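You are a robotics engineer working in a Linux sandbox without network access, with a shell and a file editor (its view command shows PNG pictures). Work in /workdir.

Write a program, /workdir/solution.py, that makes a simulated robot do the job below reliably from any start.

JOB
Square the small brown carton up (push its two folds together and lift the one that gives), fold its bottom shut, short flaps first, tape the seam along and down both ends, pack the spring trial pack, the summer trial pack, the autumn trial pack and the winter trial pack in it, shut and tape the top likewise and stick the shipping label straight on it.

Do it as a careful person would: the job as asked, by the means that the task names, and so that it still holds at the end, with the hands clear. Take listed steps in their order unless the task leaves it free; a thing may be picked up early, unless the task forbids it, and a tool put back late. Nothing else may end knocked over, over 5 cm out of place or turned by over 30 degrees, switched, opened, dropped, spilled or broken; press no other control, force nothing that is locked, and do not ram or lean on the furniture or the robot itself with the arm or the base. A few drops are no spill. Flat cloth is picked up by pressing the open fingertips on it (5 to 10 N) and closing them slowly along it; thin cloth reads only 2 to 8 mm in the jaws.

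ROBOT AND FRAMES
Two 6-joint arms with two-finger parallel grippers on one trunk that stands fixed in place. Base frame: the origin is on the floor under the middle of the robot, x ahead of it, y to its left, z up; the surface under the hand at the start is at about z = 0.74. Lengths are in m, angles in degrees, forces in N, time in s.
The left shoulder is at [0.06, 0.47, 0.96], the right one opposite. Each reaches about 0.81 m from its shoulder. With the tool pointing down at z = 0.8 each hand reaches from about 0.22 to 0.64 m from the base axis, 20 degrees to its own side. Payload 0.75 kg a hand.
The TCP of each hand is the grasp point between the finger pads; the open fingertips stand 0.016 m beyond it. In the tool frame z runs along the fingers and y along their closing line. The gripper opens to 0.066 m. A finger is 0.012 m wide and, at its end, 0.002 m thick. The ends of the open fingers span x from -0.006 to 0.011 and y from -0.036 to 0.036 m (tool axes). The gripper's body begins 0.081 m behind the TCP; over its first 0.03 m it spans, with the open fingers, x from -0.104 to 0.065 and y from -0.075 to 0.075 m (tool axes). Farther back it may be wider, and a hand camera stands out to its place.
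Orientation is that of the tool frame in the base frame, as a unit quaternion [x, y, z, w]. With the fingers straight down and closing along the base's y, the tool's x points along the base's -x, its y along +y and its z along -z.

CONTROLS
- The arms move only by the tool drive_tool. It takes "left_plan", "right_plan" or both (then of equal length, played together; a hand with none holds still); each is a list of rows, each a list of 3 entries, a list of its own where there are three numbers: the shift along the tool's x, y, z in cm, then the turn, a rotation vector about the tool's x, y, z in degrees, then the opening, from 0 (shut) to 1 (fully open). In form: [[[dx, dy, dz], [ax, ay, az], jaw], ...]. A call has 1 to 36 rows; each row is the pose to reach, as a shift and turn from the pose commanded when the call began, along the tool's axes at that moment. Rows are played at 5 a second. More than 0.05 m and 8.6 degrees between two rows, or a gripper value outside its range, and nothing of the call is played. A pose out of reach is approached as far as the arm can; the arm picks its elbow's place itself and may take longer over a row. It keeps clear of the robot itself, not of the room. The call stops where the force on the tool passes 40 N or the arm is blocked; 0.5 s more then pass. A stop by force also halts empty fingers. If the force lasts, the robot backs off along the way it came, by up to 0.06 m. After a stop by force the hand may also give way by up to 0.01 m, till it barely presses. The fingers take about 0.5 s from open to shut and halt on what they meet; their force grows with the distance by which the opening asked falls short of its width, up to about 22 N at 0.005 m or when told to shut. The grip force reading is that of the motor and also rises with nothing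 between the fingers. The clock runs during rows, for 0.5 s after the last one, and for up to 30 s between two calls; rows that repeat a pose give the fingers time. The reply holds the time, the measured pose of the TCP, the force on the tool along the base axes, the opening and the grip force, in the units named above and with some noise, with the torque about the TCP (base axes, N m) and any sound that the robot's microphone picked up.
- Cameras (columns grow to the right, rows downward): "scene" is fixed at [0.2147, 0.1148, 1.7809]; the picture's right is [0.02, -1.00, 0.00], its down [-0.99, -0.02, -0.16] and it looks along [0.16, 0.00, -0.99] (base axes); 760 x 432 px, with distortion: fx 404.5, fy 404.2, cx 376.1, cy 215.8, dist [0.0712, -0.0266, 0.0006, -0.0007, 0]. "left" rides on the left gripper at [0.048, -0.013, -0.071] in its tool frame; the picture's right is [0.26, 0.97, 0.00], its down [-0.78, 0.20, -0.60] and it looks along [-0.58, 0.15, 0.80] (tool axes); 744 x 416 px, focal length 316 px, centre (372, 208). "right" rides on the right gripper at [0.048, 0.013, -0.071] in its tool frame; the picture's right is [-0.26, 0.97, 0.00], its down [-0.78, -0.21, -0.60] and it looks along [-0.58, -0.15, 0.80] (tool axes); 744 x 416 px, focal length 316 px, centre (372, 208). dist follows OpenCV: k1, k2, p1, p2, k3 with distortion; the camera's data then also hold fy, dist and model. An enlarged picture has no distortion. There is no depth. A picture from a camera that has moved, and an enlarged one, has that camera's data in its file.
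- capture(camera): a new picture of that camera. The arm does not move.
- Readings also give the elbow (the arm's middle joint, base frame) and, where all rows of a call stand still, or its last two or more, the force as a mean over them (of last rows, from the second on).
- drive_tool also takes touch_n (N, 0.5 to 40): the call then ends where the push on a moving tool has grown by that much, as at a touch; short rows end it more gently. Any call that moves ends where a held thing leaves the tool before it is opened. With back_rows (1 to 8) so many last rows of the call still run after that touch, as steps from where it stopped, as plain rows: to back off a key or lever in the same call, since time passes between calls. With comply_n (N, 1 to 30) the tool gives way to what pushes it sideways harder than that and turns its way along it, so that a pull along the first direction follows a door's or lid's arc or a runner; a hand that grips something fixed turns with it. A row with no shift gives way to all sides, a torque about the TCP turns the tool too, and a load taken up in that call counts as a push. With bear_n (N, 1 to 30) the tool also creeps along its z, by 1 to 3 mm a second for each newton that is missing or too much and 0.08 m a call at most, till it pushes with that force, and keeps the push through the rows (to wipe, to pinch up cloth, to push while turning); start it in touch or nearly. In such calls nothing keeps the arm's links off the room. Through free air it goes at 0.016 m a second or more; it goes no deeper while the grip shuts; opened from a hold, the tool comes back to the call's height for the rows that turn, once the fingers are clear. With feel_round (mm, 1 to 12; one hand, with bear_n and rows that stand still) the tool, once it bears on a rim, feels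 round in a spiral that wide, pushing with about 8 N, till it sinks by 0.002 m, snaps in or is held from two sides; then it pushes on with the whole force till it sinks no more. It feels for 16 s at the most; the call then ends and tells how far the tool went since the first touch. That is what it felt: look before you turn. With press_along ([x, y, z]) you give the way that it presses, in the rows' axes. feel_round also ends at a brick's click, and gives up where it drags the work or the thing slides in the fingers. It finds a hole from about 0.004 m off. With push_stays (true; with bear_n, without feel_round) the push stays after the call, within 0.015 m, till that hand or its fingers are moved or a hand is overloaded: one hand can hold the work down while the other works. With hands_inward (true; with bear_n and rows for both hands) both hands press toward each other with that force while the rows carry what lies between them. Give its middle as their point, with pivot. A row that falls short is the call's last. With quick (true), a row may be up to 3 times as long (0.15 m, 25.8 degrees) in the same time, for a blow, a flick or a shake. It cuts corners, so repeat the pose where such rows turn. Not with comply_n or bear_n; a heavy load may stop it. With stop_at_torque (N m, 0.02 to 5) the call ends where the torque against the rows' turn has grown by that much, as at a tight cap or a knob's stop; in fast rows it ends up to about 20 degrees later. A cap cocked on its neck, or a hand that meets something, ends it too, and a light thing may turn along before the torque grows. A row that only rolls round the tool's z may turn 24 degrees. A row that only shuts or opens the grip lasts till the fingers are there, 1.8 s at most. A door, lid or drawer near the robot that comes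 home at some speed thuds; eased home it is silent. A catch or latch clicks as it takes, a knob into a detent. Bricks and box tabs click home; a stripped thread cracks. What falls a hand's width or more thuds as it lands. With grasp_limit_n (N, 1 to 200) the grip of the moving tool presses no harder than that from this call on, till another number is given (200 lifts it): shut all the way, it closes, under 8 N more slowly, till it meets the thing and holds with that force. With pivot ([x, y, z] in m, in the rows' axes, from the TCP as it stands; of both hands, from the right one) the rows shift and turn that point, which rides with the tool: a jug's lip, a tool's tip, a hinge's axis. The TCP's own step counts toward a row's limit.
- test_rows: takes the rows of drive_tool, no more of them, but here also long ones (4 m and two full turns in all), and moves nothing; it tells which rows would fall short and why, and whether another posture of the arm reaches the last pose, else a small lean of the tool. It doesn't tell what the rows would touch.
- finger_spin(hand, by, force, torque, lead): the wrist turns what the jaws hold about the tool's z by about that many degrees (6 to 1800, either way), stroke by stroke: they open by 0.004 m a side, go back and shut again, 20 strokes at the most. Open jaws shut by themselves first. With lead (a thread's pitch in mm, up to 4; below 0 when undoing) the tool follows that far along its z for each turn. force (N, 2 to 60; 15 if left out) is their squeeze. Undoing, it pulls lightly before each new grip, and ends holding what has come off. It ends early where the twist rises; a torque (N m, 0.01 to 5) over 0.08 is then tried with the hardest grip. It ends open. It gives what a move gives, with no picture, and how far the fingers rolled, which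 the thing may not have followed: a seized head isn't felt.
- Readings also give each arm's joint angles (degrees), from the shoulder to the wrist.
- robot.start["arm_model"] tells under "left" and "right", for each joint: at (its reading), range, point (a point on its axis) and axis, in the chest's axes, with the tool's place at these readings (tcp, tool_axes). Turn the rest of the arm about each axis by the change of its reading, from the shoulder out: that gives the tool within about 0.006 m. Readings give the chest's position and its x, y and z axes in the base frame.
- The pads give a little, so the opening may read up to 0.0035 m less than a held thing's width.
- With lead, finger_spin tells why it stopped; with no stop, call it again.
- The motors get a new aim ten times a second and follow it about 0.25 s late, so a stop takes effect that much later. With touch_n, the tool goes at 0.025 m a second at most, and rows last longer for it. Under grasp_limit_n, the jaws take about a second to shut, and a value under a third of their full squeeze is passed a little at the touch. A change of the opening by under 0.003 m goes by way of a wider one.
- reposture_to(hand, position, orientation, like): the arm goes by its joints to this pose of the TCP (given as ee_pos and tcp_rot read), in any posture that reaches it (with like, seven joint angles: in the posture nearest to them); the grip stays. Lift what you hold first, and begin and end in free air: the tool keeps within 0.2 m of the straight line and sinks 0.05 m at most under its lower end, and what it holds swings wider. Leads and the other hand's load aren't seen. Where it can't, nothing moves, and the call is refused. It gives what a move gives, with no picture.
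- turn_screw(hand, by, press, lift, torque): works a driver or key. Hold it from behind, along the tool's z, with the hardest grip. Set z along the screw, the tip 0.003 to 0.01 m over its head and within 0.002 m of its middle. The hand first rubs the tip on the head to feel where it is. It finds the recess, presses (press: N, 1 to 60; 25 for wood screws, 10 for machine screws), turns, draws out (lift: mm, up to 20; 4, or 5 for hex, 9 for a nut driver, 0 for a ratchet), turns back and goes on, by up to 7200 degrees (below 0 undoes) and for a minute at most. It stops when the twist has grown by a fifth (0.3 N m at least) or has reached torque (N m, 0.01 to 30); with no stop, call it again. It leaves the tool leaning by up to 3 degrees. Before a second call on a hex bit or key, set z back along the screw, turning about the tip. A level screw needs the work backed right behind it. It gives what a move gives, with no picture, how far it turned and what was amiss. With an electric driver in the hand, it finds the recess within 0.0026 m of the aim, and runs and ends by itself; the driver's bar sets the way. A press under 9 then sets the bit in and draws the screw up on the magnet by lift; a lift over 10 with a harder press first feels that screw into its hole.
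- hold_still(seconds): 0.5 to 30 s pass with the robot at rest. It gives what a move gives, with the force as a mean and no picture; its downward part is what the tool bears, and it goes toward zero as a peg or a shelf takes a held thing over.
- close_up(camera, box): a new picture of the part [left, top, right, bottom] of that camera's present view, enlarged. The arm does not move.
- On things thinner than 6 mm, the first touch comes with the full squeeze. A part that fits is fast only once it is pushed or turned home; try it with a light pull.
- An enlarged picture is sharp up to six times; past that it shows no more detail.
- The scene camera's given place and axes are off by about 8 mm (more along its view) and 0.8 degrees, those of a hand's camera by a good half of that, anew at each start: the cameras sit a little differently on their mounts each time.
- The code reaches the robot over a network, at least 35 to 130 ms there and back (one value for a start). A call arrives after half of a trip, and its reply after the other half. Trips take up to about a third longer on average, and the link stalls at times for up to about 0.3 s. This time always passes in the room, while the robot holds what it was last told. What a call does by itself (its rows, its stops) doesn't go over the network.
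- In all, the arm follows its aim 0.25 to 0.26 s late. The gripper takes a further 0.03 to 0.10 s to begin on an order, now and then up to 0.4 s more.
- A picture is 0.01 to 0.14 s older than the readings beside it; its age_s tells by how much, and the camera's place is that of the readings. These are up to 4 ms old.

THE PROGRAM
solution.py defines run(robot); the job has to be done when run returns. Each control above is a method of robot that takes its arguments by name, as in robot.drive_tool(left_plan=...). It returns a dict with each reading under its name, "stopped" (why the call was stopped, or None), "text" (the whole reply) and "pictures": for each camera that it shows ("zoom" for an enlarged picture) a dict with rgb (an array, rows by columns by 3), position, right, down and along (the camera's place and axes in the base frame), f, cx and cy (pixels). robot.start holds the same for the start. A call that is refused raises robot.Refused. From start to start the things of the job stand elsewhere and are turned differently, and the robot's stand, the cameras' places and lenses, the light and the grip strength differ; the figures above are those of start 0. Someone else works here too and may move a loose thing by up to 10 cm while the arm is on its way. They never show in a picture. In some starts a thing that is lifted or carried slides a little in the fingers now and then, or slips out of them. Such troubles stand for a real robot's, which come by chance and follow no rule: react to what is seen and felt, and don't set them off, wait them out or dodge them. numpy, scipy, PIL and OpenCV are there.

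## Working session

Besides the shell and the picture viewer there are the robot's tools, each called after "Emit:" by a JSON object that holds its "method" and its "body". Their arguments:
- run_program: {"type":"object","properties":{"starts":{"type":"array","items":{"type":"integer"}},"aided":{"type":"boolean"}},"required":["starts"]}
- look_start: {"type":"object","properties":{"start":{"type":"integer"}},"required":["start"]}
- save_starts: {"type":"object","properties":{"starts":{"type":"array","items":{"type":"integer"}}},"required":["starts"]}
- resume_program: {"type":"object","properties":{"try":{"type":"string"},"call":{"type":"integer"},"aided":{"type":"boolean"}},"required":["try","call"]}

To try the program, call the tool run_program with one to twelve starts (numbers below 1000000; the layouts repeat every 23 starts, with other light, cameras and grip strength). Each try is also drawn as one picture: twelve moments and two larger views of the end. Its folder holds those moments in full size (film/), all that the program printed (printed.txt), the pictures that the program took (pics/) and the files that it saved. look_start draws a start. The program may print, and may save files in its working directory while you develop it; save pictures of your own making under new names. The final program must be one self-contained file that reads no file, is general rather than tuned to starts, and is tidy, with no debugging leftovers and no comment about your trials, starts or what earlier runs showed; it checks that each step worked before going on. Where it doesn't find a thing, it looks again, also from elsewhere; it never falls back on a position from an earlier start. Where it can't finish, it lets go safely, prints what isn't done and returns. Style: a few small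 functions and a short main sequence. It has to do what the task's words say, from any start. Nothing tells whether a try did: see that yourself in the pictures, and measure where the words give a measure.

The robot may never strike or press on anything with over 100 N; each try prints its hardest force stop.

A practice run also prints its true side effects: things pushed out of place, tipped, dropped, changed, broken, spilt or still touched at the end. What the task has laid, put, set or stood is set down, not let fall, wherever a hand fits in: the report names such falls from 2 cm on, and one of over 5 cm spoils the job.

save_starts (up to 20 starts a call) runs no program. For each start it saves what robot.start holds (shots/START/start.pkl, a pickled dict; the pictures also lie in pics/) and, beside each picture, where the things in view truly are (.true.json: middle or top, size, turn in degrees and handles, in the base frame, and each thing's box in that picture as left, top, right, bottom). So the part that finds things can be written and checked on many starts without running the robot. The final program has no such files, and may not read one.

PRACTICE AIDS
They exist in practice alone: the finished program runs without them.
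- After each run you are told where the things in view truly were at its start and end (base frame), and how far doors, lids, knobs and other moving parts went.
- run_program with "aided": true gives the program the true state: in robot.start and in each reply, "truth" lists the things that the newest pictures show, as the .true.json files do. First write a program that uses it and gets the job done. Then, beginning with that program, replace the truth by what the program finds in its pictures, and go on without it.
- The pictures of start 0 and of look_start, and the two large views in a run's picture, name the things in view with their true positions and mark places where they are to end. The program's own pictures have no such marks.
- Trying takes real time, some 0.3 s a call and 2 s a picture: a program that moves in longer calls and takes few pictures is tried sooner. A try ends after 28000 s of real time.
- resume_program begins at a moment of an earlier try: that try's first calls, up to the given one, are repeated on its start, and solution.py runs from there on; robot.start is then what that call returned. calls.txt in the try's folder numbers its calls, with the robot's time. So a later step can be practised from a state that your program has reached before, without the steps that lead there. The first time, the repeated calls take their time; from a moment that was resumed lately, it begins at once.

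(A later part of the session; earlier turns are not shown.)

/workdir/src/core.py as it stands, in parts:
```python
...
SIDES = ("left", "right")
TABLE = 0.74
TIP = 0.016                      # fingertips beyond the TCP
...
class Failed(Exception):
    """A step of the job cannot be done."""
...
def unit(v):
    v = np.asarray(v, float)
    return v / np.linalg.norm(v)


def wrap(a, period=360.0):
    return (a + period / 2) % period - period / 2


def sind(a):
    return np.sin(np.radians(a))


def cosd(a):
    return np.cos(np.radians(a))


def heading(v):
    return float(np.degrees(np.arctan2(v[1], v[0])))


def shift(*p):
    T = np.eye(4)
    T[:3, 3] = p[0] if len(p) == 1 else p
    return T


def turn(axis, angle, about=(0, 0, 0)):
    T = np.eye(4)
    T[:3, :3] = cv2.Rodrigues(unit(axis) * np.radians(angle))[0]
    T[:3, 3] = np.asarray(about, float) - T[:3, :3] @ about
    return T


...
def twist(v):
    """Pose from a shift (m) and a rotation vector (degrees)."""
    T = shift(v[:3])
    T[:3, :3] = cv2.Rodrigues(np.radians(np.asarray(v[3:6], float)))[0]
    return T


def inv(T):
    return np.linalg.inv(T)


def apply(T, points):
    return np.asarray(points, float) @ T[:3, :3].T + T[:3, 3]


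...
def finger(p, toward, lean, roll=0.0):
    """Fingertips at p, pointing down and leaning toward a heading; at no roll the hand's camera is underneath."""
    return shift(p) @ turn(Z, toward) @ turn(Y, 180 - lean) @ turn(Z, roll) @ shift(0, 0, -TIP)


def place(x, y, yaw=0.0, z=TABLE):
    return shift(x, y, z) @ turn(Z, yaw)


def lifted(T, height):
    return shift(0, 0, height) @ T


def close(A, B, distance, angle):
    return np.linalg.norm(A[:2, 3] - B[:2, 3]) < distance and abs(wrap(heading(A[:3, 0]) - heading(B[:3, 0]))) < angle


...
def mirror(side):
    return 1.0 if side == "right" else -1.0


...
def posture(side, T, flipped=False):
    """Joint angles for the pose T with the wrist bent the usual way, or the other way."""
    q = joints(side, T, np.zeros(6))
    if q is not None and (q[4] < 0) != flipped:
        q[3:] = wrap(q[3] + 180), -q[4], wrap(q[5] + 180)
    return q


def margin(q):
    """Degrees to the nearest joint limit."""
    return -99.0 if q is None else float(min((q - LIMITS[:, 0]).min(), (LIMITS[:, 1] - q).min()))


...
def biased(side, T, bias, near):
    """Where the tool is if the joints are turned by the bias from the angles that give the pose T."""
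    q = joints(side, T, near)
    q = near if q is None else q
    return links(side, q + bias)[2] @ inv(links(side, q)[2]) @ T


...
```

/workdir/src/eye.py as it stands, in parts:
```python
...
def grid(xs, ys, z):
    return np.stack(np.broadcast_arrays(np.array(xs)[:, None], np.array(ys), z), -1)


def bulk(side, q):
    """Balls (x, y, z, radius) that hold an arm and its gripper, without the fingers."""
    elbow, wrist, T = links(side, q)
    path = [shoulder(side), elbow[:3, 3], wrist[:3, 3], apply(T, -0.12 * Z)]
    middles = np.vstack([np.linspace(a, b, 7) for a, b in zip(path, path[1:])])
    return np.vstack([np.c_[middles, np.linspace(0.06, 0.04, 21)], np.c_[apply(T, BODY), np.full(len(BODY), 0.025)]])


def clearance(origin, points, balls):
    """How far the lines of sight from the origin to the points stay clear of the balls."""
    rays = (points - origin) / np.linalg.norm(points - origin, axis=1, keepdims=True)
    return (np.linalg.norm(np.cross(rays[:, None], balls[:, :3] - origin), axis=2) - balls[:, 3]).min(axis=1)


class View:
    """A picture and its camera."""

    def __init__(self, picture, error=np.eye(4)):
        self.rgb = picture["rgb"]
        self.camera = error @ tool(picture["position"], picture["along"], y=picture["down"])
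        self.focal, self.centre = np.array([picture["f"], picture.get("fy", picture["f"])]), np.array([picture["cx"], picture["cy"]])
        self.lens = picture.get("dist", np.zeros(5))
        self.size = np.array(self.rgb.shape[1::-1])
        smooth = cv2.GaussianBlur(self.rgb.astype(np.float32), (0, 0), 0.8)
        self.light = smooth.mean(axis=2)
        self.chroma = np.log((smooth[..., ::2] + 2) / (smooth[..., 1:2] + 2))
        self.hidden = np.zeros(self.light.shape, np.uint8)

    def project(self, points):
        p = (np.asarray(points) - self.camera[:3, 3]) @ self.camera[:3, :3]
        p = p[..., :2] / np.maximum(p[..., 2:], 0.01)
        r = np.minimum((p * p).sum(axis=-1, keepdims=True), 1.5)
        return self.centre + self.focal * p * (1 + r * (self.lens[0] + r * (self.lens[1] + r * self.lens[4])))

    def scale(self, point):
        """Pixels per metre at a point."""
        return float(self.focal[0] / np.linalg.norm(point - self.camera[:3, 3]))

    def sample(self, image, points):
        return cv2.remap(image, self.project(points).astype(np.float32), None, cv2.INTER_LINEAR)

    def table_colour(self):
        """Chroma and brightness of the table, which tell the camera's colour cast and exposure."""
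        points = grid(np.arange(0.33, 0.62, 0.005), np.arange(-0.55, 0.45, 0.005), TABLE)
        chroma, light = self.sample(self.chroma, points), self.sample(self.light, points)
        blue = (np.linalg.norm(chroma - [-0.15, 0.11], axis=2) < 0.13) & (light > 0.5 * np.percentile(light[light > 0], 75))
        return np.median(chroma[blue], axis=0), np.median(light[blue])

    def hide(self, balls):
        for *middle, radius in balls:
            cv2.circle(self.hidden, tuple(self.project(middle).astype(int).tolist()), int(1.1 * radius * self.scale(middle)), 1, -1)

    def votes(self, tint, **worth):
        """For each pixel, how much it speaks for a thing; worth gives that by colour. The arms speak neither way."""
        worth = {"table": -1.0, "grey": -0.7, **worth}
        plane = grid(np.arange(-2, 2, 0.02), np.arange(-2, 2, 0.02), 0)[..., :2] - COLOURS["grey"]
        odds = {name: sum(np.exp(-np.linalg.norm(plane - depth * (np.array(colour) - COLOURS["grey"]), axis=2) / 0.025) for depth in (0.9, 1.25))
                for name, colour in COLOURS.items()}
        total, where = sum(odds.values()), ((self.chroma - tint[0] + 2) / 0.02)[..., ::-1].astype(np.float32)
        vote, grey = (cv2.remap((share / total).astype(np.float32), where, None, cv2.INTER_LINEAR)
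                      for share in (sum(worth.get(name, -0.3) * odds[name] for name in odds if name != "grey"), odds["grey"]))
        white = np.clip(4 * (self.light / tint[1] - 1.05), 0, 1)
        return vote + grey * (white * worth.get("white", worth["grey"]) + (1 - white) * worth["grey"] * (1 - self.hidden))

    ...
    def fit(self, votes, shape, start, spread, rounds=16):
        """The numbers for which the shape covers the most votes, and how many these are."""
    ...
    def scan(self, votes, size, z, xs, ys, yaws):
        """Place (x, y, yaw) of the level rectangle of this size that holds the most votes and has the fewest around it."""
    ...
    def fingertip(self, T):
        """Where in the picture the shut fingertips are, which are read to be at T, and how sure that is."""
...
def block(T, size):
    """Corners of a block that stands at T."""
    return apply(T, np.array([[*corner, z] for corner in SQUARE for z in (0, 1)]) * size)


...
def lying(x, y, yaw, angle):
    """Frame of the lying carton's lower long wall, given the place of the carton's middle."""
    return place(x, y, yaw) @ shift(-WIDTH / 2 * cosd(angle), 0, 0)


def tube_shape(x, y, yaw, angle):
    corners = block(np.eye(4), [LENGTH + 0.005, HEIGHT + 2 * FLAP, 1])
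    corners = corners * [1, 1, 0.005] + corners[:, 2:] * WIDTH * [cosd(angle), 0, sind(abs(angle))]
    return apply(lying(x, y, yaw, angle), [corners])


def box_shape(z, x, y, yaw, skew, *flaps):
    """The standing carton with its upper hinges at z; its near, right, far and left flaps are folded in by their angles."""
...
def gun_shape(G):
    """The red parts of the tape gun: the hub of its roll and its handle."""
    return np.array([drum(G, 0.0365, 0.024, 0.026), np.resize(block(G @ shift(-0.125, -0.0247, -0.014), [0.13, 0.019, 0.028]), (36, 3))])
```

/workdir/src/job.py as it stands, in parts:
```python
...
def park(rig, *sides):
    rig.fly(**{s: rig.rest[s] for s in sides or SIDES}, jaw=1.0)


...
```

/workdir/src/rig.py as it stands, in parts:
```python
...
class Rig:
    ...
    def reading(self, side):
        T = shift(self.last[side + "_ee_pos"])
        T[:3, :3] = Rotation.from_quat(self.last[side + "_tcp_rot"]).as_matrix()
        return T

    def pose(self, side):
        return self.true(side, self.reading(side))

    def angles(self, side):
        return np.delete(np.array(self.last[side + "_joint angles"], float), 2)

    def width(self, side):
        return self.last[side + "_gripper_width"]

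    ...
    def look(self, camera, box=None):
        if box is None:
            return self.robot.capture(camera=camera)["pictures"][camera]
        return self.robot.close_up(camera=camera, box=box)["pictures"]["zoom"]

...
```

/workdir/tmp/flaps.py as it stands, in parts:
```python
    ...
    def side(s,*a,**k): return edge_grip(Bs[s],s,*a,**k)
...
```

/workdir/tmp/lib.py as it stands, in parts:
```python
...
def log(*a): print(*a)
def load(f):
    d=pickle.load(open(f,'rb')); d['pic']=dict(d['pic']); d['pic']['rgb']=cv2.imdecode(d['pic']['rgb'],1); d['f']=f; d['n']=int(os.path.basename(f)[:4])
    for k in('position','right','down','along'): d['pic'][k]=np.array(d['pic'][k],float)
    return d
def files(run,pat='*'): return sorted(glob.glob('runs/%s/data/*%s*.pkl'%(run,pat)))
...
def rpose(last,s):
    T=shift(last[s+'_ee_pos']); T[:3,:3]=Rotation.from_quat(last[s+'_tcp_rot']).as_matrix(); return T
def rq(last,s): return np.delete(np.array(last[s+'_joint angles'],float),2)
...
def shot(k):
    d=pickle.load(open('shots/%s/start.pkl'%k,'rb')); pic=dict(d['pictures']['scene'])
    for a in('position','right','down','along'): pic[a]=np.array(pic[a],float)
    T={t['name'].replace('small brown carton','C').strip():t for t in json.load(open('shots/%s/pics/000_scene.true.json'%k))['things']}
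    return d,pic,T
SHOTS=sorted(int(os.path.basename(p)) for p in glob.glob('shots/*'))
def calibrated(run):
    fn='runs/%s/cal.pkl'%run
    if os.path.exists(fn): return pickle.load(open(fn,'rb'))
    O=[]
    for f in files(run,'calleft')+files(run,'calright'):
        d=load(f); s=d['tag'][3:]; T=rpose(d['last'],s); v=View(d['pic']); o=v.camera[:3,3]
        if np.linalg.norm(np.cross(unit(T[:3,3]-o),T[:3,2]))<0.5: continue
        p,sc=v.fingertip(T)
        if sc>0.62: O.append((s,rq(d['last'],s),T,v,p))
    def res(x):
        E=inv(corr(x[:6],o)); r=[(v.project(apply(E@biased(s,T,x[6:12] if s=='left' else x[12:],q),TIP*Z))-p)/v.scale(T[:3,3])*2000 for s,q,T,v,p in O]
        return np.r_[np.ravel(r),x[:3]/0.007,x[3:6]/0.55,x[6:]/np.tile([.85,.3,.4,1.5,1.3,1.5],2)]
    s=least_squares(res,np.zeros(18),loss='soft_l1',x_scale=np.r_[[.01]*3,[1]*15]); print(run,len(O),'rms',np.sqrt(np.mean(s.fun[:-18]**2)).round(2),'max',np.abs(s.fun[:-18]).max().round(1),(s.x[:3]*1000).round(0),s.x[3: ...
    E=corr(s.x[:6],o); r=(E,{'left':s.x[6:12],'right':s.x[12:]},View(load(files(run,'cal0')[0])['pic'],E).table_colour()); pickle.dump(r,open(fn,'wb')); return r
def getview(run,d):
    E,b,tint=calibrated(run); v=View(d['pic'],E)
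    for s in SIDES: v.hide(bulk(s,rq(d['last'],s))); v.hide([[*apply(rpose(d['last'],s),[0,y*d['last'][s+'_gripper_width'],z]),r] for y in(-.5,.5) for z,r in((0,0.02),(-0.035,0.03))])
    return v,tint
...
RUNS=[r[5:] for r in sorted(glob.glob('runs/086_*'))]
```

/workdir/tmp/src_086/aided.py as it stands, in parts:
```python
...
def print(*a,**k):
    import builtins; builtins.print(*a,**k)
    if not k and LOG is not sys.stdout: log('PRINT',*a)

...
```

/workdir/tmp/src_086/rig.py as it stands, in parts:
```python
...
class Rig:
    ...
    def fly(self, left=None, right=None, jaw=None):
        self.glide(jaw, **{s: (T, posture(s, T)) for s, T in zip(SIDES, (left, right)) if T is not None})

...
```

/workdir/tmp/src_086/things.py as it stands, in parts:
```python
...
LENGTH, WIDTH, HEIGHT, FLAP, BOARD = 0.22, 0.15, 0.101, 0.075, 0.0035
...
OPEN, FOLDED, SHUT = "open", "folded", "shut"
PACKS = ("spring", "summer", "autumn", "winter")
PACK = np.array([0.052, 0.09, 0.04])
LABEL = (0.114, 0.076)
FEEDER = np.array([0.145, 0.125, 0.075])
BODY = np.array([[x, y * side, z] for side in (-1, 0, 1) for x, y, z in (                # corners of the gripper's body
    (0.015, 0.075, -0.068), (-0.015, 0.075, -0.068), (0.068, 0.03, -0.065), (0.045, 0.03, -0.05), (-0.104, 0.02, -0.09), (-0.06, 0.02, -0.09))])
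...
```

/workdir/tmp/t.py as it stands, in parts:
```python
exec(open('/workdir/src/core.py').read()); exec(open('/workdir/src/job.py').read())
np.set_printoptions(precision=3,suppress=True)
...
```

```bash
cd /workdir; cat >> src/eye.py <<'EOF'


# ----------------------------------------------------------- finding things

class Eye:
    """Finds the things of the job, mostly in close-ups of the scene camera."""

    def __init__(self, rig):
        self.rig, self.error, self.packed = rig, np.eye(4), set()
        self.whole = View(rig.look("scene"))
        self.choose_rests()
        park(rig)
        self.calibrate()
        self.whole = self.view()
        self.tint = self.whole.table_colour()
        xs = np.arange(0.16, 0.4, 0.002)
        table = self.whole.sample(self.whole.votes(self.tint, table=1, grey=-1), grid(xs, np.arange(-0.3, 0.45, 0.004), TABLE))
        self.edge = xs[np.argmin(np.cumsum((table > 0.3).mean(axis=1) - 0.15))]

    def view(self, points=None, margin=0.04):
        """A new picture of the whole scene, or a close-up of these points."""
        box = None
        if points is not None:
            points, size = np.reshape(points, (-1, 3)), self.whole.size
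            p = self.whole.project(points)
            half = size * np.max([*((np.ptp(p, axis=0) / 2 + margin * self.whole.scale(points[0])) / size), 1 / 12])
            if half[0] < 0.45 * size[0]:
                middle = np.clip((p.min(axis=0) + p.max(axis=0)) / 2, half, size - half)
                box = np.r_[middle - half, middle + half].astype(int).tolist()
        view = View(self.rig.look("scene", box), self.error)
        for s in SIDES:
            view.hide(bulk(s, self.rig.angles(s)))
            view.hide([[*apply(self.rig.pose(s), [0, y * self.rig.width(s), z]), 0.02 - z / 3] for y in (-0.5, 0.5) for z in (0, -0.035)])
        return view

    def hand_view(self, side):
        rig = self.rig
        view = View(rig.look(side), rig.pose(side) @ inv(rig.reading(side)))
        view.hidden[:] = 1
        return view

    def choose_rests(self):
        """Have each arm wait where it hides little of the table from the scene camera."""
        work = np.vstack([grid(np.arange(0.27, 0.62, 0.04), np.arange(-0.5, 0.46, 0.04), 0.78).reshape(-1, 3),
                          grid(np.arange(0.24, 0.52, 0.02), np.arange(-0.22, 0.14, 0.02), 0.9).reshape(-1, 3)])
        for s in SIDES:
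            m = mirror(s)
            rests = [self.rig.rest[s], finger([0.2, -0.48 * m, 0.97], 0, 0), finger([0.2, -0.48 * m, 0.97], -90 * m, 0)]
            rests += [finger([0.06 + 0.22 * cosd(a), -0.47 - 0.22 * sind(a), 1.0], -a, 30) for a in (50, 75, 95)] * (m > 0)
            hidden = [np.mean(clearance(self.whole.camera[:3, 3], work, bulk(s, posture(s, T))) < 0) for T in rests]
            self.rig.rest[s] = rests[np.argmin(hidden + 0.008 * np.arange(len(rests)))]

    def showings(self, side):
        """Varied poses in which the scene camera sees the shut fingertips from the side."""
        random, m, origin, poses = np.random.default_rng(0), mirror(side), self.whole.camera[:3, 3], []
        other = SIDES[m < 0]
        for x, y, z, toward, lean, roll in random.uniform([0.28, -0.02, 0.89, -30, 15, -150], [0.52, 0.46, 0.97, 110, 80, 150], (500, 6)):
            T = finger([x, -m * y, z], m * toward, lean, m * roll)
            q, p = posture(side, T), self.whole.project(T[:3, 3])
            if (margin(q) > 12 and q[4] > 15 and apply(T, BODY)[:, 2].min() > 0.88 and (np.abs(p / self.whole.size - 0.5) < 0.42).all()
                    and np.linalg.norm(np.cross(unit(T[:3, 3] - origin), T[:3, 2])) > 0.6
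                    and clearance(origin, T[None, :3, 3], np.vstack([bulk(side, q), bulk(other, self.rig.angles(other))])) > 0):
                poses.append((T, q))
        chosen = poses[:1]
        while len(chosen) < min(14, len(poses)):
            chosen.append(max(poses, key=lambda a: min(np.linalg.norm((a[1] - q) * [2, 2, 2, 1, 1, 0.3]) for _, q in chosen)))
        return [T for T, _ in sorted(chosen[:8], key=lambda a: a[1][5]) + chosen[8:]]

    def calibrate(self):
        """Learn the errors of the scene camera's pose and of the joint readings from where the fingertips are seen."""
        def error(x):
            return shift(self.whole.camera[:3, 3]) @ twist(x) @ shift(-self.whole.camera[:3, 3])

        def misses(x):
            bias, back = dict(zip(SIDES, (spread * x)[6:].reshape(2, 6))), inv(error(spread * x))
            return np.hstack([(view.project(apply(back @ biased(s, T, bias[s], q), TIP * Z)) - p) / view.scale(T[:3, 3]) / 0.0006
                              for s, T, q, view, p in sightings] + [x])

        rig, sightings = self.rig, []
        spread = np.r_[[0.008] * 3, [0.6] * 3, [0.9, 0.3, 0.4, 1.5, 1.3, 1.5] * 2]
        for s in SIDES:
            count = 0
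            for T in self.showings(s):
                if count < 8:
                    rig.fly(**{s: T}, jaw=0.0)
                    view = self.view(rig.pose(s)[:3, 3], 0.07)
                    p, sure = view.fingertip(rig.reading(s)); log("  cal", s, round(float(sure), 2))
                    sightings += [(s, rig.reading(s), rig.angles(s), view, p)] * int(sure > 0.62)
                    count += sure > 0.62
            park(rig, s)
            if count < 3:
                raise Failed("the %s fingertips are not seen" % s)
        x = np.zeros(18)
        for loss in ("soft_l1", "cauchy"):
            x = least_squares(misses, x, loss=loss, f_scale=2.0).x
        self.error, rig.bias = error(spread * x), dict(zip(SIDES, (spread * x)[6:].reshape(2, 6))); log("  cal", (spread * x).round(3), np.abs(0.6 * misses(x)[:-18]).max().round(1), (0.6 * misses(x)[:-18]).std().round(2))

    # packs

    def fit_pack(self, view, name, P, size, spread):
        votes = view.votes(self.tint, **{name: 1, "white": 0})
        x, score = view.fit(votes, lambda *x: [block(place(*x), size)], numbers(P), [spread, spread, 1500 * spread], 12)
        return score, view.match(votes, [block(place(*x), size)]), place(*x), size

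    def packs(self):
        """Roughly where the packs are that are not packed yet, and their sizes as they lie."""
        view, found = self.view(), {}
        for name in set(PACKS) - self.packed:
            x = view.scan(view.votes(self.tint, **{name: 1, "white": 0}), PACK[:2], TABLE + 0.025, (0.2, 0.72), (-0.25, 0.5), range(0, 180, 15))
            _, match, P, size = self.fit_pack(view, name, place(*x), PACK, 0.008)
            if match > 0.4:
                found[name] = P, size
        return found

    def pack(self, name, P):
        """Exactly where a pack is, and its size as it lies."""
        view = self.view(block(P, PACK))
        best = self.fit_pack(view, name, P, PACK, 0.005)
        if best[1] < 0.9:
            best = max([best] + [self.fit_pack(view, name, P @ turn(Z, a), PACK[order], 0.01)
                                 for order, a in (([2, 1, 0], 0), ([2, 0, 1], 0), ([2, 0, 1], 90))], key=lambda fit: fit[0])
        if best[1] < 0.65:
            raise Failed("the %s pack is not seen clearly" % name)
        return best[2:]

    def pack_stays(self, name, P, size):
        """Whether the left hand's camera sees the pack where it was found."""
        _, match, Q, _ = self.fit_pack(self.hand_view("left"), name, P, size, 0.008)
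        return match > 0.6 and close(P, Q, 0.018, 12)

    # carton

    def carton_votes(self, view):
        return view.votes(self.tint, carton=1, tape=0.2)

    def tube(self, C=None, angle=None):
        """The lying carton: the frame of its lower long wall and the angle of its short walls."""
        if C is None:
            view = self.view()
            votes = self.carton_votes(view)
            x = view.scan(votes, (0.37, 0.25), TABLE + 0.02, (0.25, 0.6), (-0.35, 0.2), range(-180, 0, 8))
            starts = [(x[0], x[1], x[2] + by, a) for a in (2, 28, 75) for by in ((0, 90) if a > 60 else (0,))]
            x = max((view.fit(votes, tube_shape, x, [0.02, 0.02, 8, 3 + x[3] / 6], 10) for x in starts), key=lambda fit: fit[1])[0]
        else:
            x = [*numbers(C @ shift(WIDTH / 2 * cosd(angle), 0, 0)), angle]
        view = self.view(tube_shape(*x))
        votes = self.carton_votes(view)
        x, _ = view.fit(votes, tube_shape, x, [0.01, 0.01, 4, 8])
        if view.match(votes, tube_shape(*x)) < 0.85:
            raise Failed("the lying carton is not seen clearly")
        if x[3] < 12:
            ink = [view.sample(view.light, apply(lying(*x), grid(np.arange(u, u + 0.1, 0.002), np.arange(-0.03, 0.03, 0.002), 0.01))).std() for u in (0.1, -0.05)]
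            x[2] += 180 * (ink[1] > 1.5 * ink[0])                      # the print is on the upper long wall
        return lying(*x), abs(x[3])

    def box(self, B, state):
        """The standing carton's frame and the angles of its flaps."""
        def shape(*x):
            return box_shape(B[2, 3], *x)

        flaps, spread = {OPEN: ([0, 0, -10, 0], [8, 8, 15, 8]), FOLDED: ([38, 86, 38, 86], [10, 1, 10, 1]), SHUT: ([88, 90, 88, 90], [2, 1, 2, 1])}[state]
        x = [*numbers(B), 0, *flaps]
        view = self.view(shape(*x), 0.06)
        votes = self.carton_votes(view)
        x[:3] = view.fit(votes, lambda *p: shape(*p, 0, *flaps), x[:3], [0.02, 0.02, 10], 8)[0]
        x, _ = view.fit(votes, shape, x, [0.005, 0.005, 3, 8 if state == OPEN else 2, *spread], 18)
        self.match = view.match(votes, shape(*x)); self.x = x
        if self.match < 0.75:
            raise Failed("the carton does not stand as it should")
        return place(*x[:3], B[2, 3]), dict(zip(("near", "right", "far", "left"), x[4:]))

    # tape gun and label

    def fit_gun(self, view, G):
        votes = view.votes(self.tint, red=1)
        x, score = view.fit(votes, lambda *x: gun_shape(place(*x, G[2, 3])), numbers(G), [0.01, 0.01, 10], 12)
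        return score, view.match(votes, gun_shape(place(*x, G[2, 3]))), place(*x, G[2, 3])

    def gun(self):
        view = self.view()
        x, y, _ = view.scan(view.votes(self.tint, red=1), (0.06, 0.06), TABLE + 0.055, (0.3, 0.75), (-0.65, -0.2), [0])
        G = max((self.fit_gun(view, place(x, y, yaw, TABLE + 0.029)) for yaw in (-20, 10, 40)), key=lambda fit: fit[0])[2]
        _, match, G = self.fit_gun(self.view(gun_shape(G), 0.02), G)
        if match < 0.7:
            raise Failed("the tape gun is not seen clearly")
        return G

    def gun_stays(self, G):
        _, match, H = self.fit_gun(self.hand_view("right"), G)
        return match > 0.6 and close(G, H, 0.02, 10)

    def label(self, close_up=True):
        """The label's frame on its feeder; x points away from its free end."""
        def shape(*x):
            return [block(place(*x, TABLE + FEEDER[2]), [*LABEL, 0])]

        view = self.view()
        x = view.scan(view.votes(self.tint, white=1, grey=-0.2), LABEL, TABLE + FEEDER[2], (0.45, 0.75), (0.05, 0.45), range(-45, 46, 9))
        view = self.view(shape(*x)) if close_up else view
        votes = view.votes(self.tint, white=1, grey=-0.4)
        x, _ = view.fit(votes, shape, x, [0.006, 0.006, 5], 12)
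        self.match = view.match(votes, shape(*x))
        if self.match < 0.5:
            raise Failed("the label is not seen")
        return place(*x, TABLE + FEEDER[2])
EOF
python3 - <<'EOF'
c=open('/workdir/src/core.py').read()
c=c.replace('''def lifted(''','''def numbers(T):
    return [T[0, 3], T[1, 3], heading(T[:3, 0])]


def lifted(''')
open('/workdir/src/core.py','w').write(c)
EOF
cat > tmp/e5.py <<'EOF'
exec(open('/workdir/tmp/lib.py').read())
import time
class R: pass
cnt={}
for k in SHOTS:
    d,pic,T=shot(k); e=Eye.__new__(Eye); e.rig=R(); e.rig.rest={s: finger([0.27, -0.43 * mirror(s), 1.02], 0, 10) for s in SIDES}; e.whole=View(pic); r0=dict(e.rig.rest)
    e.choose_rests(); e.rig.angles=lambda s: posture(s,e.rig.rest[s])
    work=np.vstack([grid(np.arange(0.27, 0.62, 0.04), np.arange(-0.5, 0.46, 0.04), 0.78).reshape(-1, 3),grid(np.arange(0.24, 0.52, 0.02), np.arange(-0.22, 0.14, 0.02), 0.9).reshape(-1, 3)])
    h=[np.mean(clearance(e.whole.camera[:3,3],work,bulk(s,posture(s,R_[s])))<0).round(2) for s in SIDES for R_ in (r0,e.rig.rest)]
    if max(h)>0.04 or k<3:
        t=time.time(); n=[len(e.showings(s)) for s in SIDES]
        print(k,pic['position'].round(2),h,[e.rig.angles(s).round().astype(int).tolist() for s in SIDES],n,round(time.time()-t,1))
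EOF
python3 tmp/e5.py | sed 's/np.float64//g'
```

```text
0 [0.21 0.11 1.78] [(0.0), (0.0), (0.0), (0.0)] [[13, -35, 126, -2, 79, 13], [13, -35, 126, -2, 79, 13]] [14, 14] 1.5
1 [ 0.31 -0.04  1.84] [(0.0), (0.0), (0.0), (0.0)] [[13, -35, 126, -2, 79, 13], [13, -35, 126, -2, 79, 13]] [14, 14] 1.6
2 [0.16 0.17 1.82] [(0.01), (0.01), (0.0), (0.0)] [[13, -35, 126, -2, 79, 13], [13, -35, 126, -2, 79, 13]] [14, 14] 1.5
4 [ 0.26 -0.7   1.41] [(0.0), (0.0), (0.41), (0.0)] [[13, -35, 126, -2, 79, 13], [-50, -49, 142, 0, 57, 0]] [14, 14] 1.8
10 [ 0.15 -0.72  1.38] [(0.0), (0.0), (0.83), (0.0)] [[13, -35, 126, -2, 79, 13], [-75, -49, 142, 0, 57, 0]] [14, 14] 1.7
105 [ 0.06 -0.75  1.38] [(0.0), (0.0), (0.79), (0.0)] [[13, -35, 126, -2, 79, 13], [-95, -49, 142, 0, 57, 0]] [14, 14] 1.6
106 [ 0.46 -0.74  1.5 ] [(0.0), (0.0), (0.05), (0.0)] [[13, -35, 126, -2, 79, 13], [-4, -42, 139, 0, 83, -4]] [14, 14] 1.7
```

```bash
cd /workdir; python3 - <<'EOF'
s=open('src/eye.py').read()
a=s.index('    def choose_rests'); b=s.index('    def showings')
s=s[:a]+'''    def choose_rest(self):
        """Have the right arm wait farther out if it would hide the table from the scene camera."""
        work = np.vstack([grid(np.arange(0.27, 0.62, 0.04), np.arange(-0.5, 0.46, 0.04), 0.78).reshape(-1, 3),
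                          grid(np.arange(0.24, 0.52, 0.02), np.arange(-0.22, 0.14, 0.02), 0.9).reshape(-1, 3)])
        rests = [self.rig.rest["right"]] + [finger([0.06 + 0.22 * cosd(a), -0.47 - 0.22 * sind(a), 1.0], -a, 30) for a in (25, 50, 75, 95)]
        hidden = [np.mean(clearance(self.whole.camera[:3, 3], work, bulk("right", posture("right", T))) < 0) for T in rests]
        self.rig.rest["right"] = rests[np.argmin(hidden + 0.015 * np.arange(len(rests)))]

'''+s[b:]
s=s.replace("self.choose_rests()","self.choose_rest()")
open('src/eye.py','w').write(s)
EOF
cat >> tmp/lib.py <<'EOF'
class Off(Eye):
    def __init__(s,views,tint): s.views=list(views); s.tint=tint; s.packed=set()
    def view(s,points=None,margin=0): return s.views[0] if points is None else s.views[-1]
    def hand_view(s,side): return s.views[-1]
def twall(t):
    for k in('C left wall','C right wall'):
        if k in t: return t[k]['now']
    if 'C back wall' in t: return 180-t['C back wall']['now']
def tC(t):
    if 'C' in t: c=t['C']; return place(*c['centre'][:2],c['yaw'])
    c=t['C inside']; return place(*c['top'][:2],c['yaw'])@shift(0,0.045,0)
EOF
cat > tmp/e6.py <<'EOF'
exec(open('/workdir/tmp/lib.py').read())
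import time
ims=[]
for k in SHOTS[int(sys.argv[1])::2]:
    d,pic,T=shot(k); v=View(pic); t0=time.time()
    for s in SIDES: v.hide(bulk(s,rq(d,s))); v.hide([[*apply(rpose(d,s),[0,y*0.066,z]),r] for y in(-.5,.5) for z,r in((0,0.02),(-0.035,0.03))])
    tint=v.table_colour(); e=Off([v],tint); out=[]; bad=False
    L=T['shipping label']
    try:
        l=e.label(); off=l[:2,3]-L['centre'][:2]; out.append('label %s %.0f m%.2f'%((off*1000).round(),wrap(heading(l[:3,0])-L['yaw']-90),e.match)); bad|=np.linalg.norm(off)>0.04
    except Failed as x: out.append('LABEL %.2f'%e.match); bad=True; off=0
    P=e.packs()
    for n in PACKS:
        t=T[n+' trial pack']; hid=v.sample(v.hidden,np.array([[t['centre']]]))[0,0]
        if n not in P: out.append(n+' MISSING'+'(hid)'*hid); bad|=not hid; continue
        er=(P[n][0][:2,3]-t['centre'][:2]-off)*1000; a=wrap(heading(P[n][0][:3,0])-t['yaw'],180)
        if np.linalg.norm(er)>9 or abs(a)>6: out.append('%s %s %.0f'%(n,er.round(),a)+'(hid)'*hid); bad|=not hid
    try:
        C,a=e.tube(); D=tC(T); er=(C[:2,3]-D[:2,3]-off)*1000; h=wrap(heading(C[:3,0])-heading(D[:3,0]))
        out.append('C %s %.0f a%.0f'%(er.round(),h,a)); bad|=np.linalg.norm(er)>20 or abs(h)>4 or a>9
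    except Failed as x: out.append('CARTON'); bad=True
    if bad: print(k,*out,'t%.1f'%(time.time()-t0)); 
    if bad: cv2.imwrite('tmp/bad_%d.png'%k,np.vstack([v.rgb,cv2.cvtColor(np.uint8(127+127*np.clip(e.carton_votes(v),-1,1)),cv2.COLOR_GRAY2RGB)])[...,::-1])
EOF
rm -f tmp/bad_*; export OMP_NUM_THREADS=1; time (python3 tmp/e6.py 0 & python3 tmp/e6.py 1; wait)
```

```text
5 label [18. -3.] -1 m0.97 C [  43. -143.] 180 a0 t3.5
13 label [11. -7.] -1 m0.94 autumn [27. 39.] 4 winter [ 8. 28.] -86(hid) C [-149.   26.] 179 a0 t3.4
17 label [17.  4.] 0 m0.96 summer [32.  1.] 4 winter MISSING(hid) C [ 4. -5.] 1 a0 t3.3
21 label [-12.   2.] 1 m0.98 C [  23. -152.] 180 a0 t3.5
23 label [10.  6.] -1 m0.98 winter MISSING C [  47. -144.] 180 a0 t3.4
36 label [15.  7.] 1 m0.97 spring MISSING(hid) C [-154.   25.] 180 a1 t3.5
100 label [-4. -2.] -0 m0.95 C [-8. 28.] 1 a0 t3.4
104 label [8. 9.] 2 m0.96 spring MISSING(hid) autumn [  7. -12.] 26 C [ 3. -5.] 0 a0 t3.3
106 label [ 7. -1.] -0 m0.97 spring [ 4. -5.] -9 summer [-10.  -4.] 87 autumn [  3. -12.] -10 winter [-13.  22.] -63 C [-3.  8.] -1 a2 t3.2
110 label [26.  9.] 1 m0.97 spring [-2.  1.] 7 autumn MISSING C [  60. -145.] 180 a0 t3.3
112 label [ 2. 20.] -0 m0.97 summer [-25. -14.] -86(hid) winter [ 18. -17.] 76 C [-5.  3.] -1 a1 t3.2
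124 label [25.  0.] -0 m0.97 spring [-1. -2.] 6 winter [-28. -17.] 82 C [-4. -1.] 1 a0 t3.3
128 label [-11.  -0.] 1 m0.95 spring [-10. -23.] 49(hid) autumn [29. 39.] 13(hid) winter MISSING(hid) C [-148.   30.] -179 a0 t3.3
130 label [8. 3.] -2 m0.96 C [ -40. -151.] 180 a0 t3.3
132 label [ 149. -195.] 0 m0.66 spring [-168.  168.] 2(hid) summer [-156.  189.] -0 autumn [-153.  194.] -2 winter [-179.  211.] -79(hid) C [-157.  188.] -0 a0 t3.2
136 label [ 8. -8.] 0 m0.98 summer [1. 0.] -6 winter [ -7. -19.] 4 C [-5.  8.] -0 a0 t3.2
138 label [ 15. -12.] 1 m0.96 autumn [ 3. 36.] 82(hid) winter MISSING C [-0. -0.] 0 a0 t3.4
0 label [-5.  0.] -1 m0.97 C [  48. -145.] -180 a0 t3.6
4 label [-0. 40.] 1 m0.86 spring [ 10. -21.] -44(hid) summer [ -8. -12.] -7 autumn [ -5. -19.] -7 winter [-24.  11.] -53 C [ -7. -30.] 0 a3 t3.5
6 label [ 1. -0.] -0 m0.96 C [  42. -145.] 180 a0 t3.4
10 label [ 5. 31.] 1 m0.94 spring [ -4. -11.] 16(hid) summer [-16.  -8.] 47 autumn [ -8. -11.] 22 winter [ -6. -16.] -8 C [-3. -9.] 0 a1 t3.3
18 label [-15. -10.] -1 m0.98 spring [15. 14.] -73(hid) winter [14. -9.] -90 C [-4.  7.] 0 a0 t3.4
20 label [2. 5.] -1 m0.97 winter [ 17. -16.] 79 C [  -2. -152.] 180 a0 t3.5
22 label [-18.  -7.] -0 m0.96 autumn [ 0. 32.] 7 C [-1.  0.] -0 a0 t3.5
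24 label [-4. -1.] 1 m0.98 spring MISSING(hid) autumn [-11.  -6.] 16(hid) winter [-15.   3.] 86 C [1. 7.] 0 a1 t3.7
46 label [6. 4.] -2 m0.95 winter MISSING(hid) C [  52. -146.] -180 a0 t3.4
105 label [ 3. -5.] -1 m0.98 spring [ 4. 17.] -54(hid) summer [-8. 30.] -88 autumn [-9. -3.] 3(hid) winter [-1. -3.] -12 C [-5.  6.] -4 a0 t3.3
117 label [-13.  12.] -1 m0.98 autumn [ 7. -1.] -7(hid) winter [-9. 18.] 87 C [ 3. -2.] -1 a0 t3.3
121 label [-12. -12.] -1 m0.98 C [  43. -143.] 180 a0 t3.4
129 label [11.  8.] 0 m0.96 winter [-15.  10.] -83 C [-1. -2.] 0 a0 t3.5
133 label [-12.  -2.] 1 m0.96 autumn MISSING(hid) winter [ 12. -11.] -89 C [-2.  3.] 1 a0 t3.4
real	2m1.690s
user	3m51.448s
sys	0m4.360s
```

```bash
cd /workdir; python3 - <<'EOF'
import cv2,numpy as np
cv2.imwrite('tmp/a.png',cv2.resize(np.hstack([cv2.imread('tmp/bad_%d.png'%k) for k in (132,106,110)]),None,fx=0.8,fy=0.8,interpolation=cv2.INTER_AREA))
EOF
```

```text
(no output)
```

View /workdir/tmp/a.png

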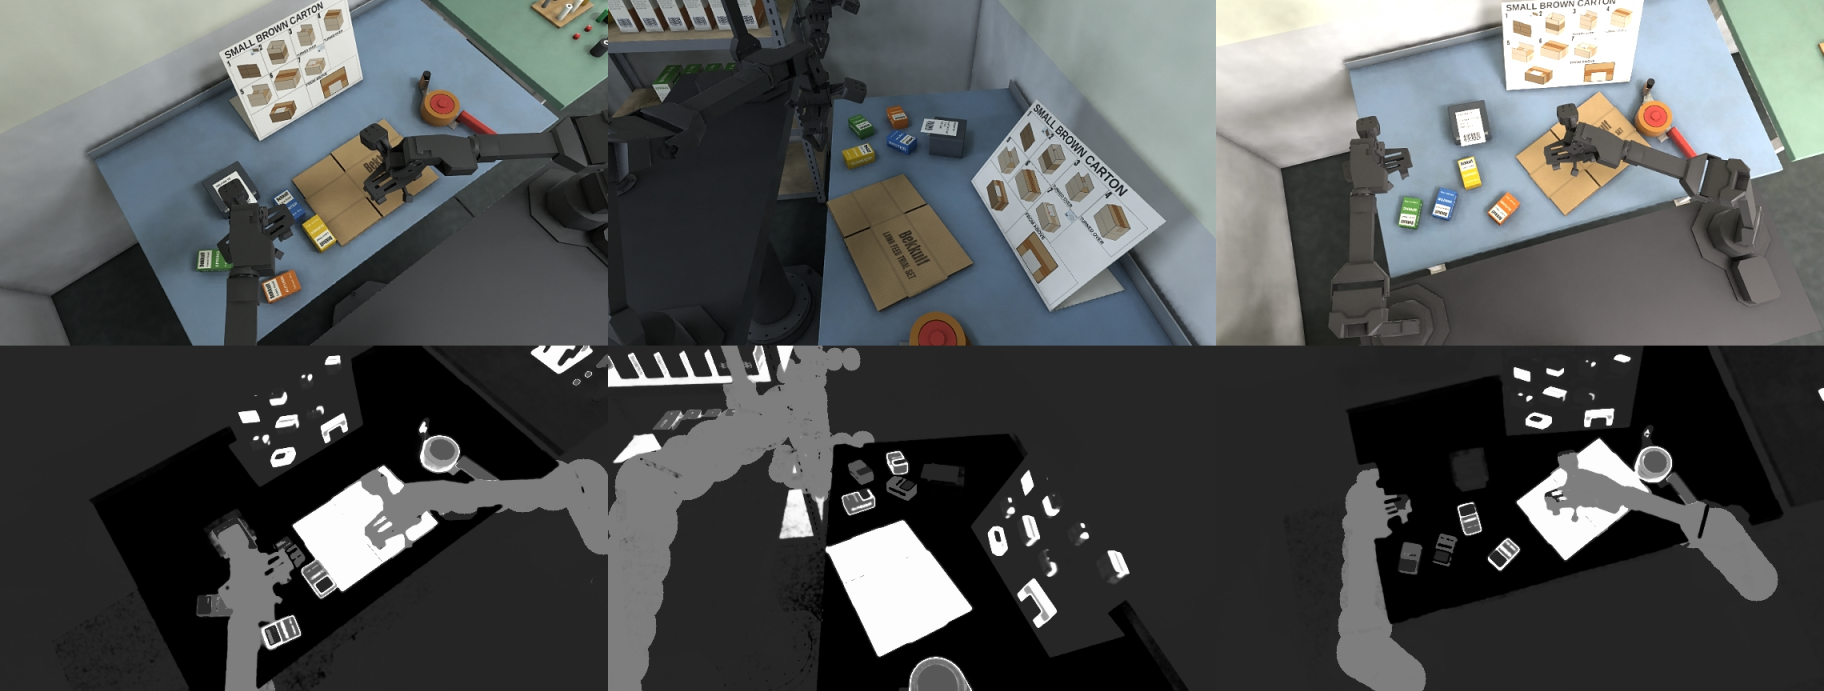

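```bash
cd /workdir; python3 - <<'EOF'
s=open('src/eye.py').read()
s=s.replace("def __init__(self, picture, error=np.eye(4)):\n        self.rgb","def __init__(self, picture, error=np.eye(4), tint=None):\n        self.rgb")
s=s.replace('''        self.hidden = np.zeros(self.light.shape, np.uint8)
''','''        self.hidden = np.zeros(self.light.shape, np.uint8)
        self.tint = tint or self.table_colour()
''')
s=s.replace("def votes(self, tint, **worth)","def votes(self, **worth)").replace("self.chroma - tint[0]","self.chroma - self.tint[0]").replace("self.light / tint[1]","self.light / self.tint[1]")
s=s.replace("votes(self.tint, ","votes(")
s=s.replace('''    def scale(self, point):''','''    def holds(self, points):
        return (np.abs(self.project(points) / self.size - 0.5) < 0.49).all()

    def scale(self, point):''')
s=s.replace('''        self.rig, self.error, self.packed = rig, np.eye(4), set()
''','''        self.rig, self.error, self.tints, self.packed = rig, np.eye(4), {}, set()
''')
s=s.replace('''        self.tint = self.whole.table_colour()
''','''        self.tints = {"scene": self.whole.tint, **{s: self.hand_view(s).tint for s in SIDES}}
''')
s=s.replace('''View(self.rig.look("scene", box), self.error)''','''View(self.rig.look("scene", box), self.error, self.tints.get("scene") if box is None else self.whole.tint)''')
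s=s.replace('''inv(rig.reading(side)))
''','''inv(rig.reading(side)), self.tints.get(side))
''')
s=s.replace('''        votes = view.votes(**{name: 1, "white": 0})
''','''        votes = self.pack_votes(view, name)
''').replace('''view.scan(view.votes(**{name: 1, "white": 0}), PACK''','''view.scan(self.pack_votes(view, name), PACK''')
s=s.replace('''    def fit_pack(''','''    def pack_votes(self, view, name):
        return view.votes(**{**dict.fromkeys(PACKS, -0.1), name: 1, "white": 0.1, "tape": 0.5 if name == "autumn" else 0, "grey": -0.4})

    def fit_pack(''')
open('src/eye.py','w').write(s)
l=open('tmp/lib.py').read()
l=l.replace("v=View(d['pic'],E)\n","v=View(d['pic'],E,tint)\n").replace("v=View(d['pic']); o=","v=View(d['pic'],tint=(0,1)); o=")
open('tmp/lib.py','w').write(l)
EOF
cat > tmp/e7.py <<'EOF'
exec(open('/workdir/tmp/lib.py').read())
import time
ims=[]
for run in RUNS[int(sys.argv[1])::2]:
    print(run); last=None
    for f in files(run):
        d=load(f)
        if d['tag']=='scene': last=d
        if d['tag']!='tube': continue
        v,tint=getview(run,d); t=d['now']; a=twall(t)
        if a is None or t.get('C',{}).get('tilt',0)>45: continue
        D=tC(t); glob_=last is not None and last['n']==d['n']-1
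        e=Off([getview(run,last)[0],v] if glob_ else [v],tint); t0=time.time()
        try: C,b=e.tube() if glob_ else e.tube(D@place(0.006,-0.008,3,0),a+4)
        except Failed as x: print('  ',d['n'],'FAIL',a); continue
        er=(inv(D)@C)[:2,3]*1000; print('  ',d['n'],'G' if glob_ else ' ',er.round(0),'yaw %.1f'%wrap(heading(C[:3,0])-heading(D[:3,0])),'angle %.0f true %.0f'%(b,a),'t%.1f'%(time.time()-t0),end=' |')
    print()
EOF
export OMP_NUM_THREADS=1; time (python3 tmp/e7.py 0 >tmp/o0 & python3 tmp/e7.py 1 >tmp/o1; wait); cat tmp/o0 tmp/o1 | sed 's/ t[0-9.]* |/ |/g; s/  */ /g; s/\.\]/]/g; s/angle //g; s/ true /\//g;s/yaw /y/g'
```

```text
086_start1
 70 G [ 1. -5] y-0.8 0/2 | 72 G [ 2. -5] y-0.9 0/2 | 74 [154. -8] y179.1 0/2 | 82 G [ 4. -4] y-0.4 0/2 | 84 [151. -5] y179.5 0/2 | 92 G [ 2. -5] y-0.3 0/2 | 94 [ 2. -5] y-0.2 0/2 | 128 G [ 4. -6] y-0.4 34/29 | 130 [ 4. -6] y-0.3 34/29 | 155 [ 3. -3] y-1.0 84/83 | 157 G [36. -4] y-0.7 98/83 | 159 [ 3. -4] y-0.7 84/83 |
086_start12

086_start19
 72 G [-2. -3] y-0.1 1/2 | 74 G [-2. -3] y-0.1 1/2 | 76 [-1. -3] y-0.2 1/2 | 84 G [-1. -4] y0.7 0/2 | 86 [-1. -5] y0.6 0/2 | 94 G [-1. -5] y0.4 1/2 | 96 [-0. -5] y0.4 3/2 | 105 G [-1. -5] y0.2 0/2 | 107 [ 0. -5] y0.3 3/2 | 142 G [ 2. -5] y0.5 2/2 | 143 [ 2. -5] y0.4 1/2 | 149 G [ 2. -5] y0.5 2/2 | 151 G [ 2. -5] y0.5 2/2 | 153 [ 3. -5] y0.2 4/2 | 163 G [-1. -6] y0.6 2/2 | 165 [ 0. -6] y0.5 2/2 | 186 G [ 1. -6] y0.7 0/2 | 188 G [-1. -6] y0.6 2/2 | 190 [ 0. -6] y0.5 2/2 |
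086_start4
 72 G [-4. 0] y0.8 4/2 | 74 G [-2. -0] y0.9 5/2 | 76 [9. 0] y0.6 6/2 | 86 G [-4. 2] y1.0 2/2 | 88 [-2. -1] y0.6 6/2 | 123 G [68. 51] y-88.9 28/28 | 125 [-7. 4] y-0.7 27/28 | 150 [-7. 4] y0.8 81/81 | 152 G [-8. 4] y0.8 81/81 | 154 [-8. 3] y0.4 81/81 |
086_start10
 69 G [-5. -0] y0.1 2/2 | 71 G [-6. -1] y0.3 2/2 | 73 [-6. -1] y0.7 1/2 | 83 G [-4. -3] y0.2 0/2 | 85 [-3. -3] y0.3 1/2 | 94 G [-3. -2] y0.5 1/2 | 96 [-4. -2] y0.4 0/2 | 131 G [-6. -1] y1.0 17/18 | 133 [-7. -2] y1.3 16/18 | 140 G [-6. -2] y1.1 17/18 | 142 G [-5. -1] y0.9 17/18 | 144 [-7. -1] y0.9 16/18 | 172 [-8. -1] y0.1 83/85 | 174 G [-9. -1] y-179.6 97/85 | 176 [-8. -1] y0.5 84/85 |
086_start16
 72 G [-1. -2] y0.3 0/2 | 74 G [-1. -2] y0.4 0/2 | 76 [150. -1] y-179.8 0/2 | 86 G [-1. -2] y0.2 0/2 | 88 [-3. -2] y0.2 0/2 | 124 G [-3. -2] y0.7 29/30 | 126 [-3. -2] y0.8 29/30 | 157 G [-2. -1] y-0.3 32/30 | 159 G [-2. -1] y-0.3 32/30 | 161 [-1. -1] y-0.5 32/30 | 187 [-2. -0] y-0.1 75/74 | 189 G [-2. 0] y-0.2 75/74 | 191 [-2. -0] y-0.0 75/74 |
086_start21
 70 G [-1. -8] y0.3 0/2 | 72 G [-1. -8] y0.3 0/2 | 74 [ 0. -8] y0.0 0/2 | 84 G [-0. -9] y0.1 0/2 | 86 [-1. -9] y0.3 0/2 | 123 G [-3. -8] y1.5 29/32 | 125 [-5. -8] y1.5 29/32 | 156 [-1. -9] y-0.1 86/84 | 158 G [-1. -9] y180.0 94/84 | 160 [-2. -9] y-0.1 86/84 |
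086_start8
 70 G [-2. 3] y1.2 0/2 | 72 G [-3. 2] y1.0 0/2 | 74 [-2. 3] y1.0 0/2 | 83 G [-2. 2] y0.9 1/2 | 85 [-3. 2] y1.0 2/2 | 119 G [-3. 1] y0.8 29/28 | 121 [-3. 2] y0.5 29/28 | 146 [-0. 2] y0.4 83/81 | 148 G [-8. 3] y0.1 80/81 | 150 [-1. 2] y0.5 82/81 |
real	0m48.903s
user	1m28.476s
sys	0m1.428s
```

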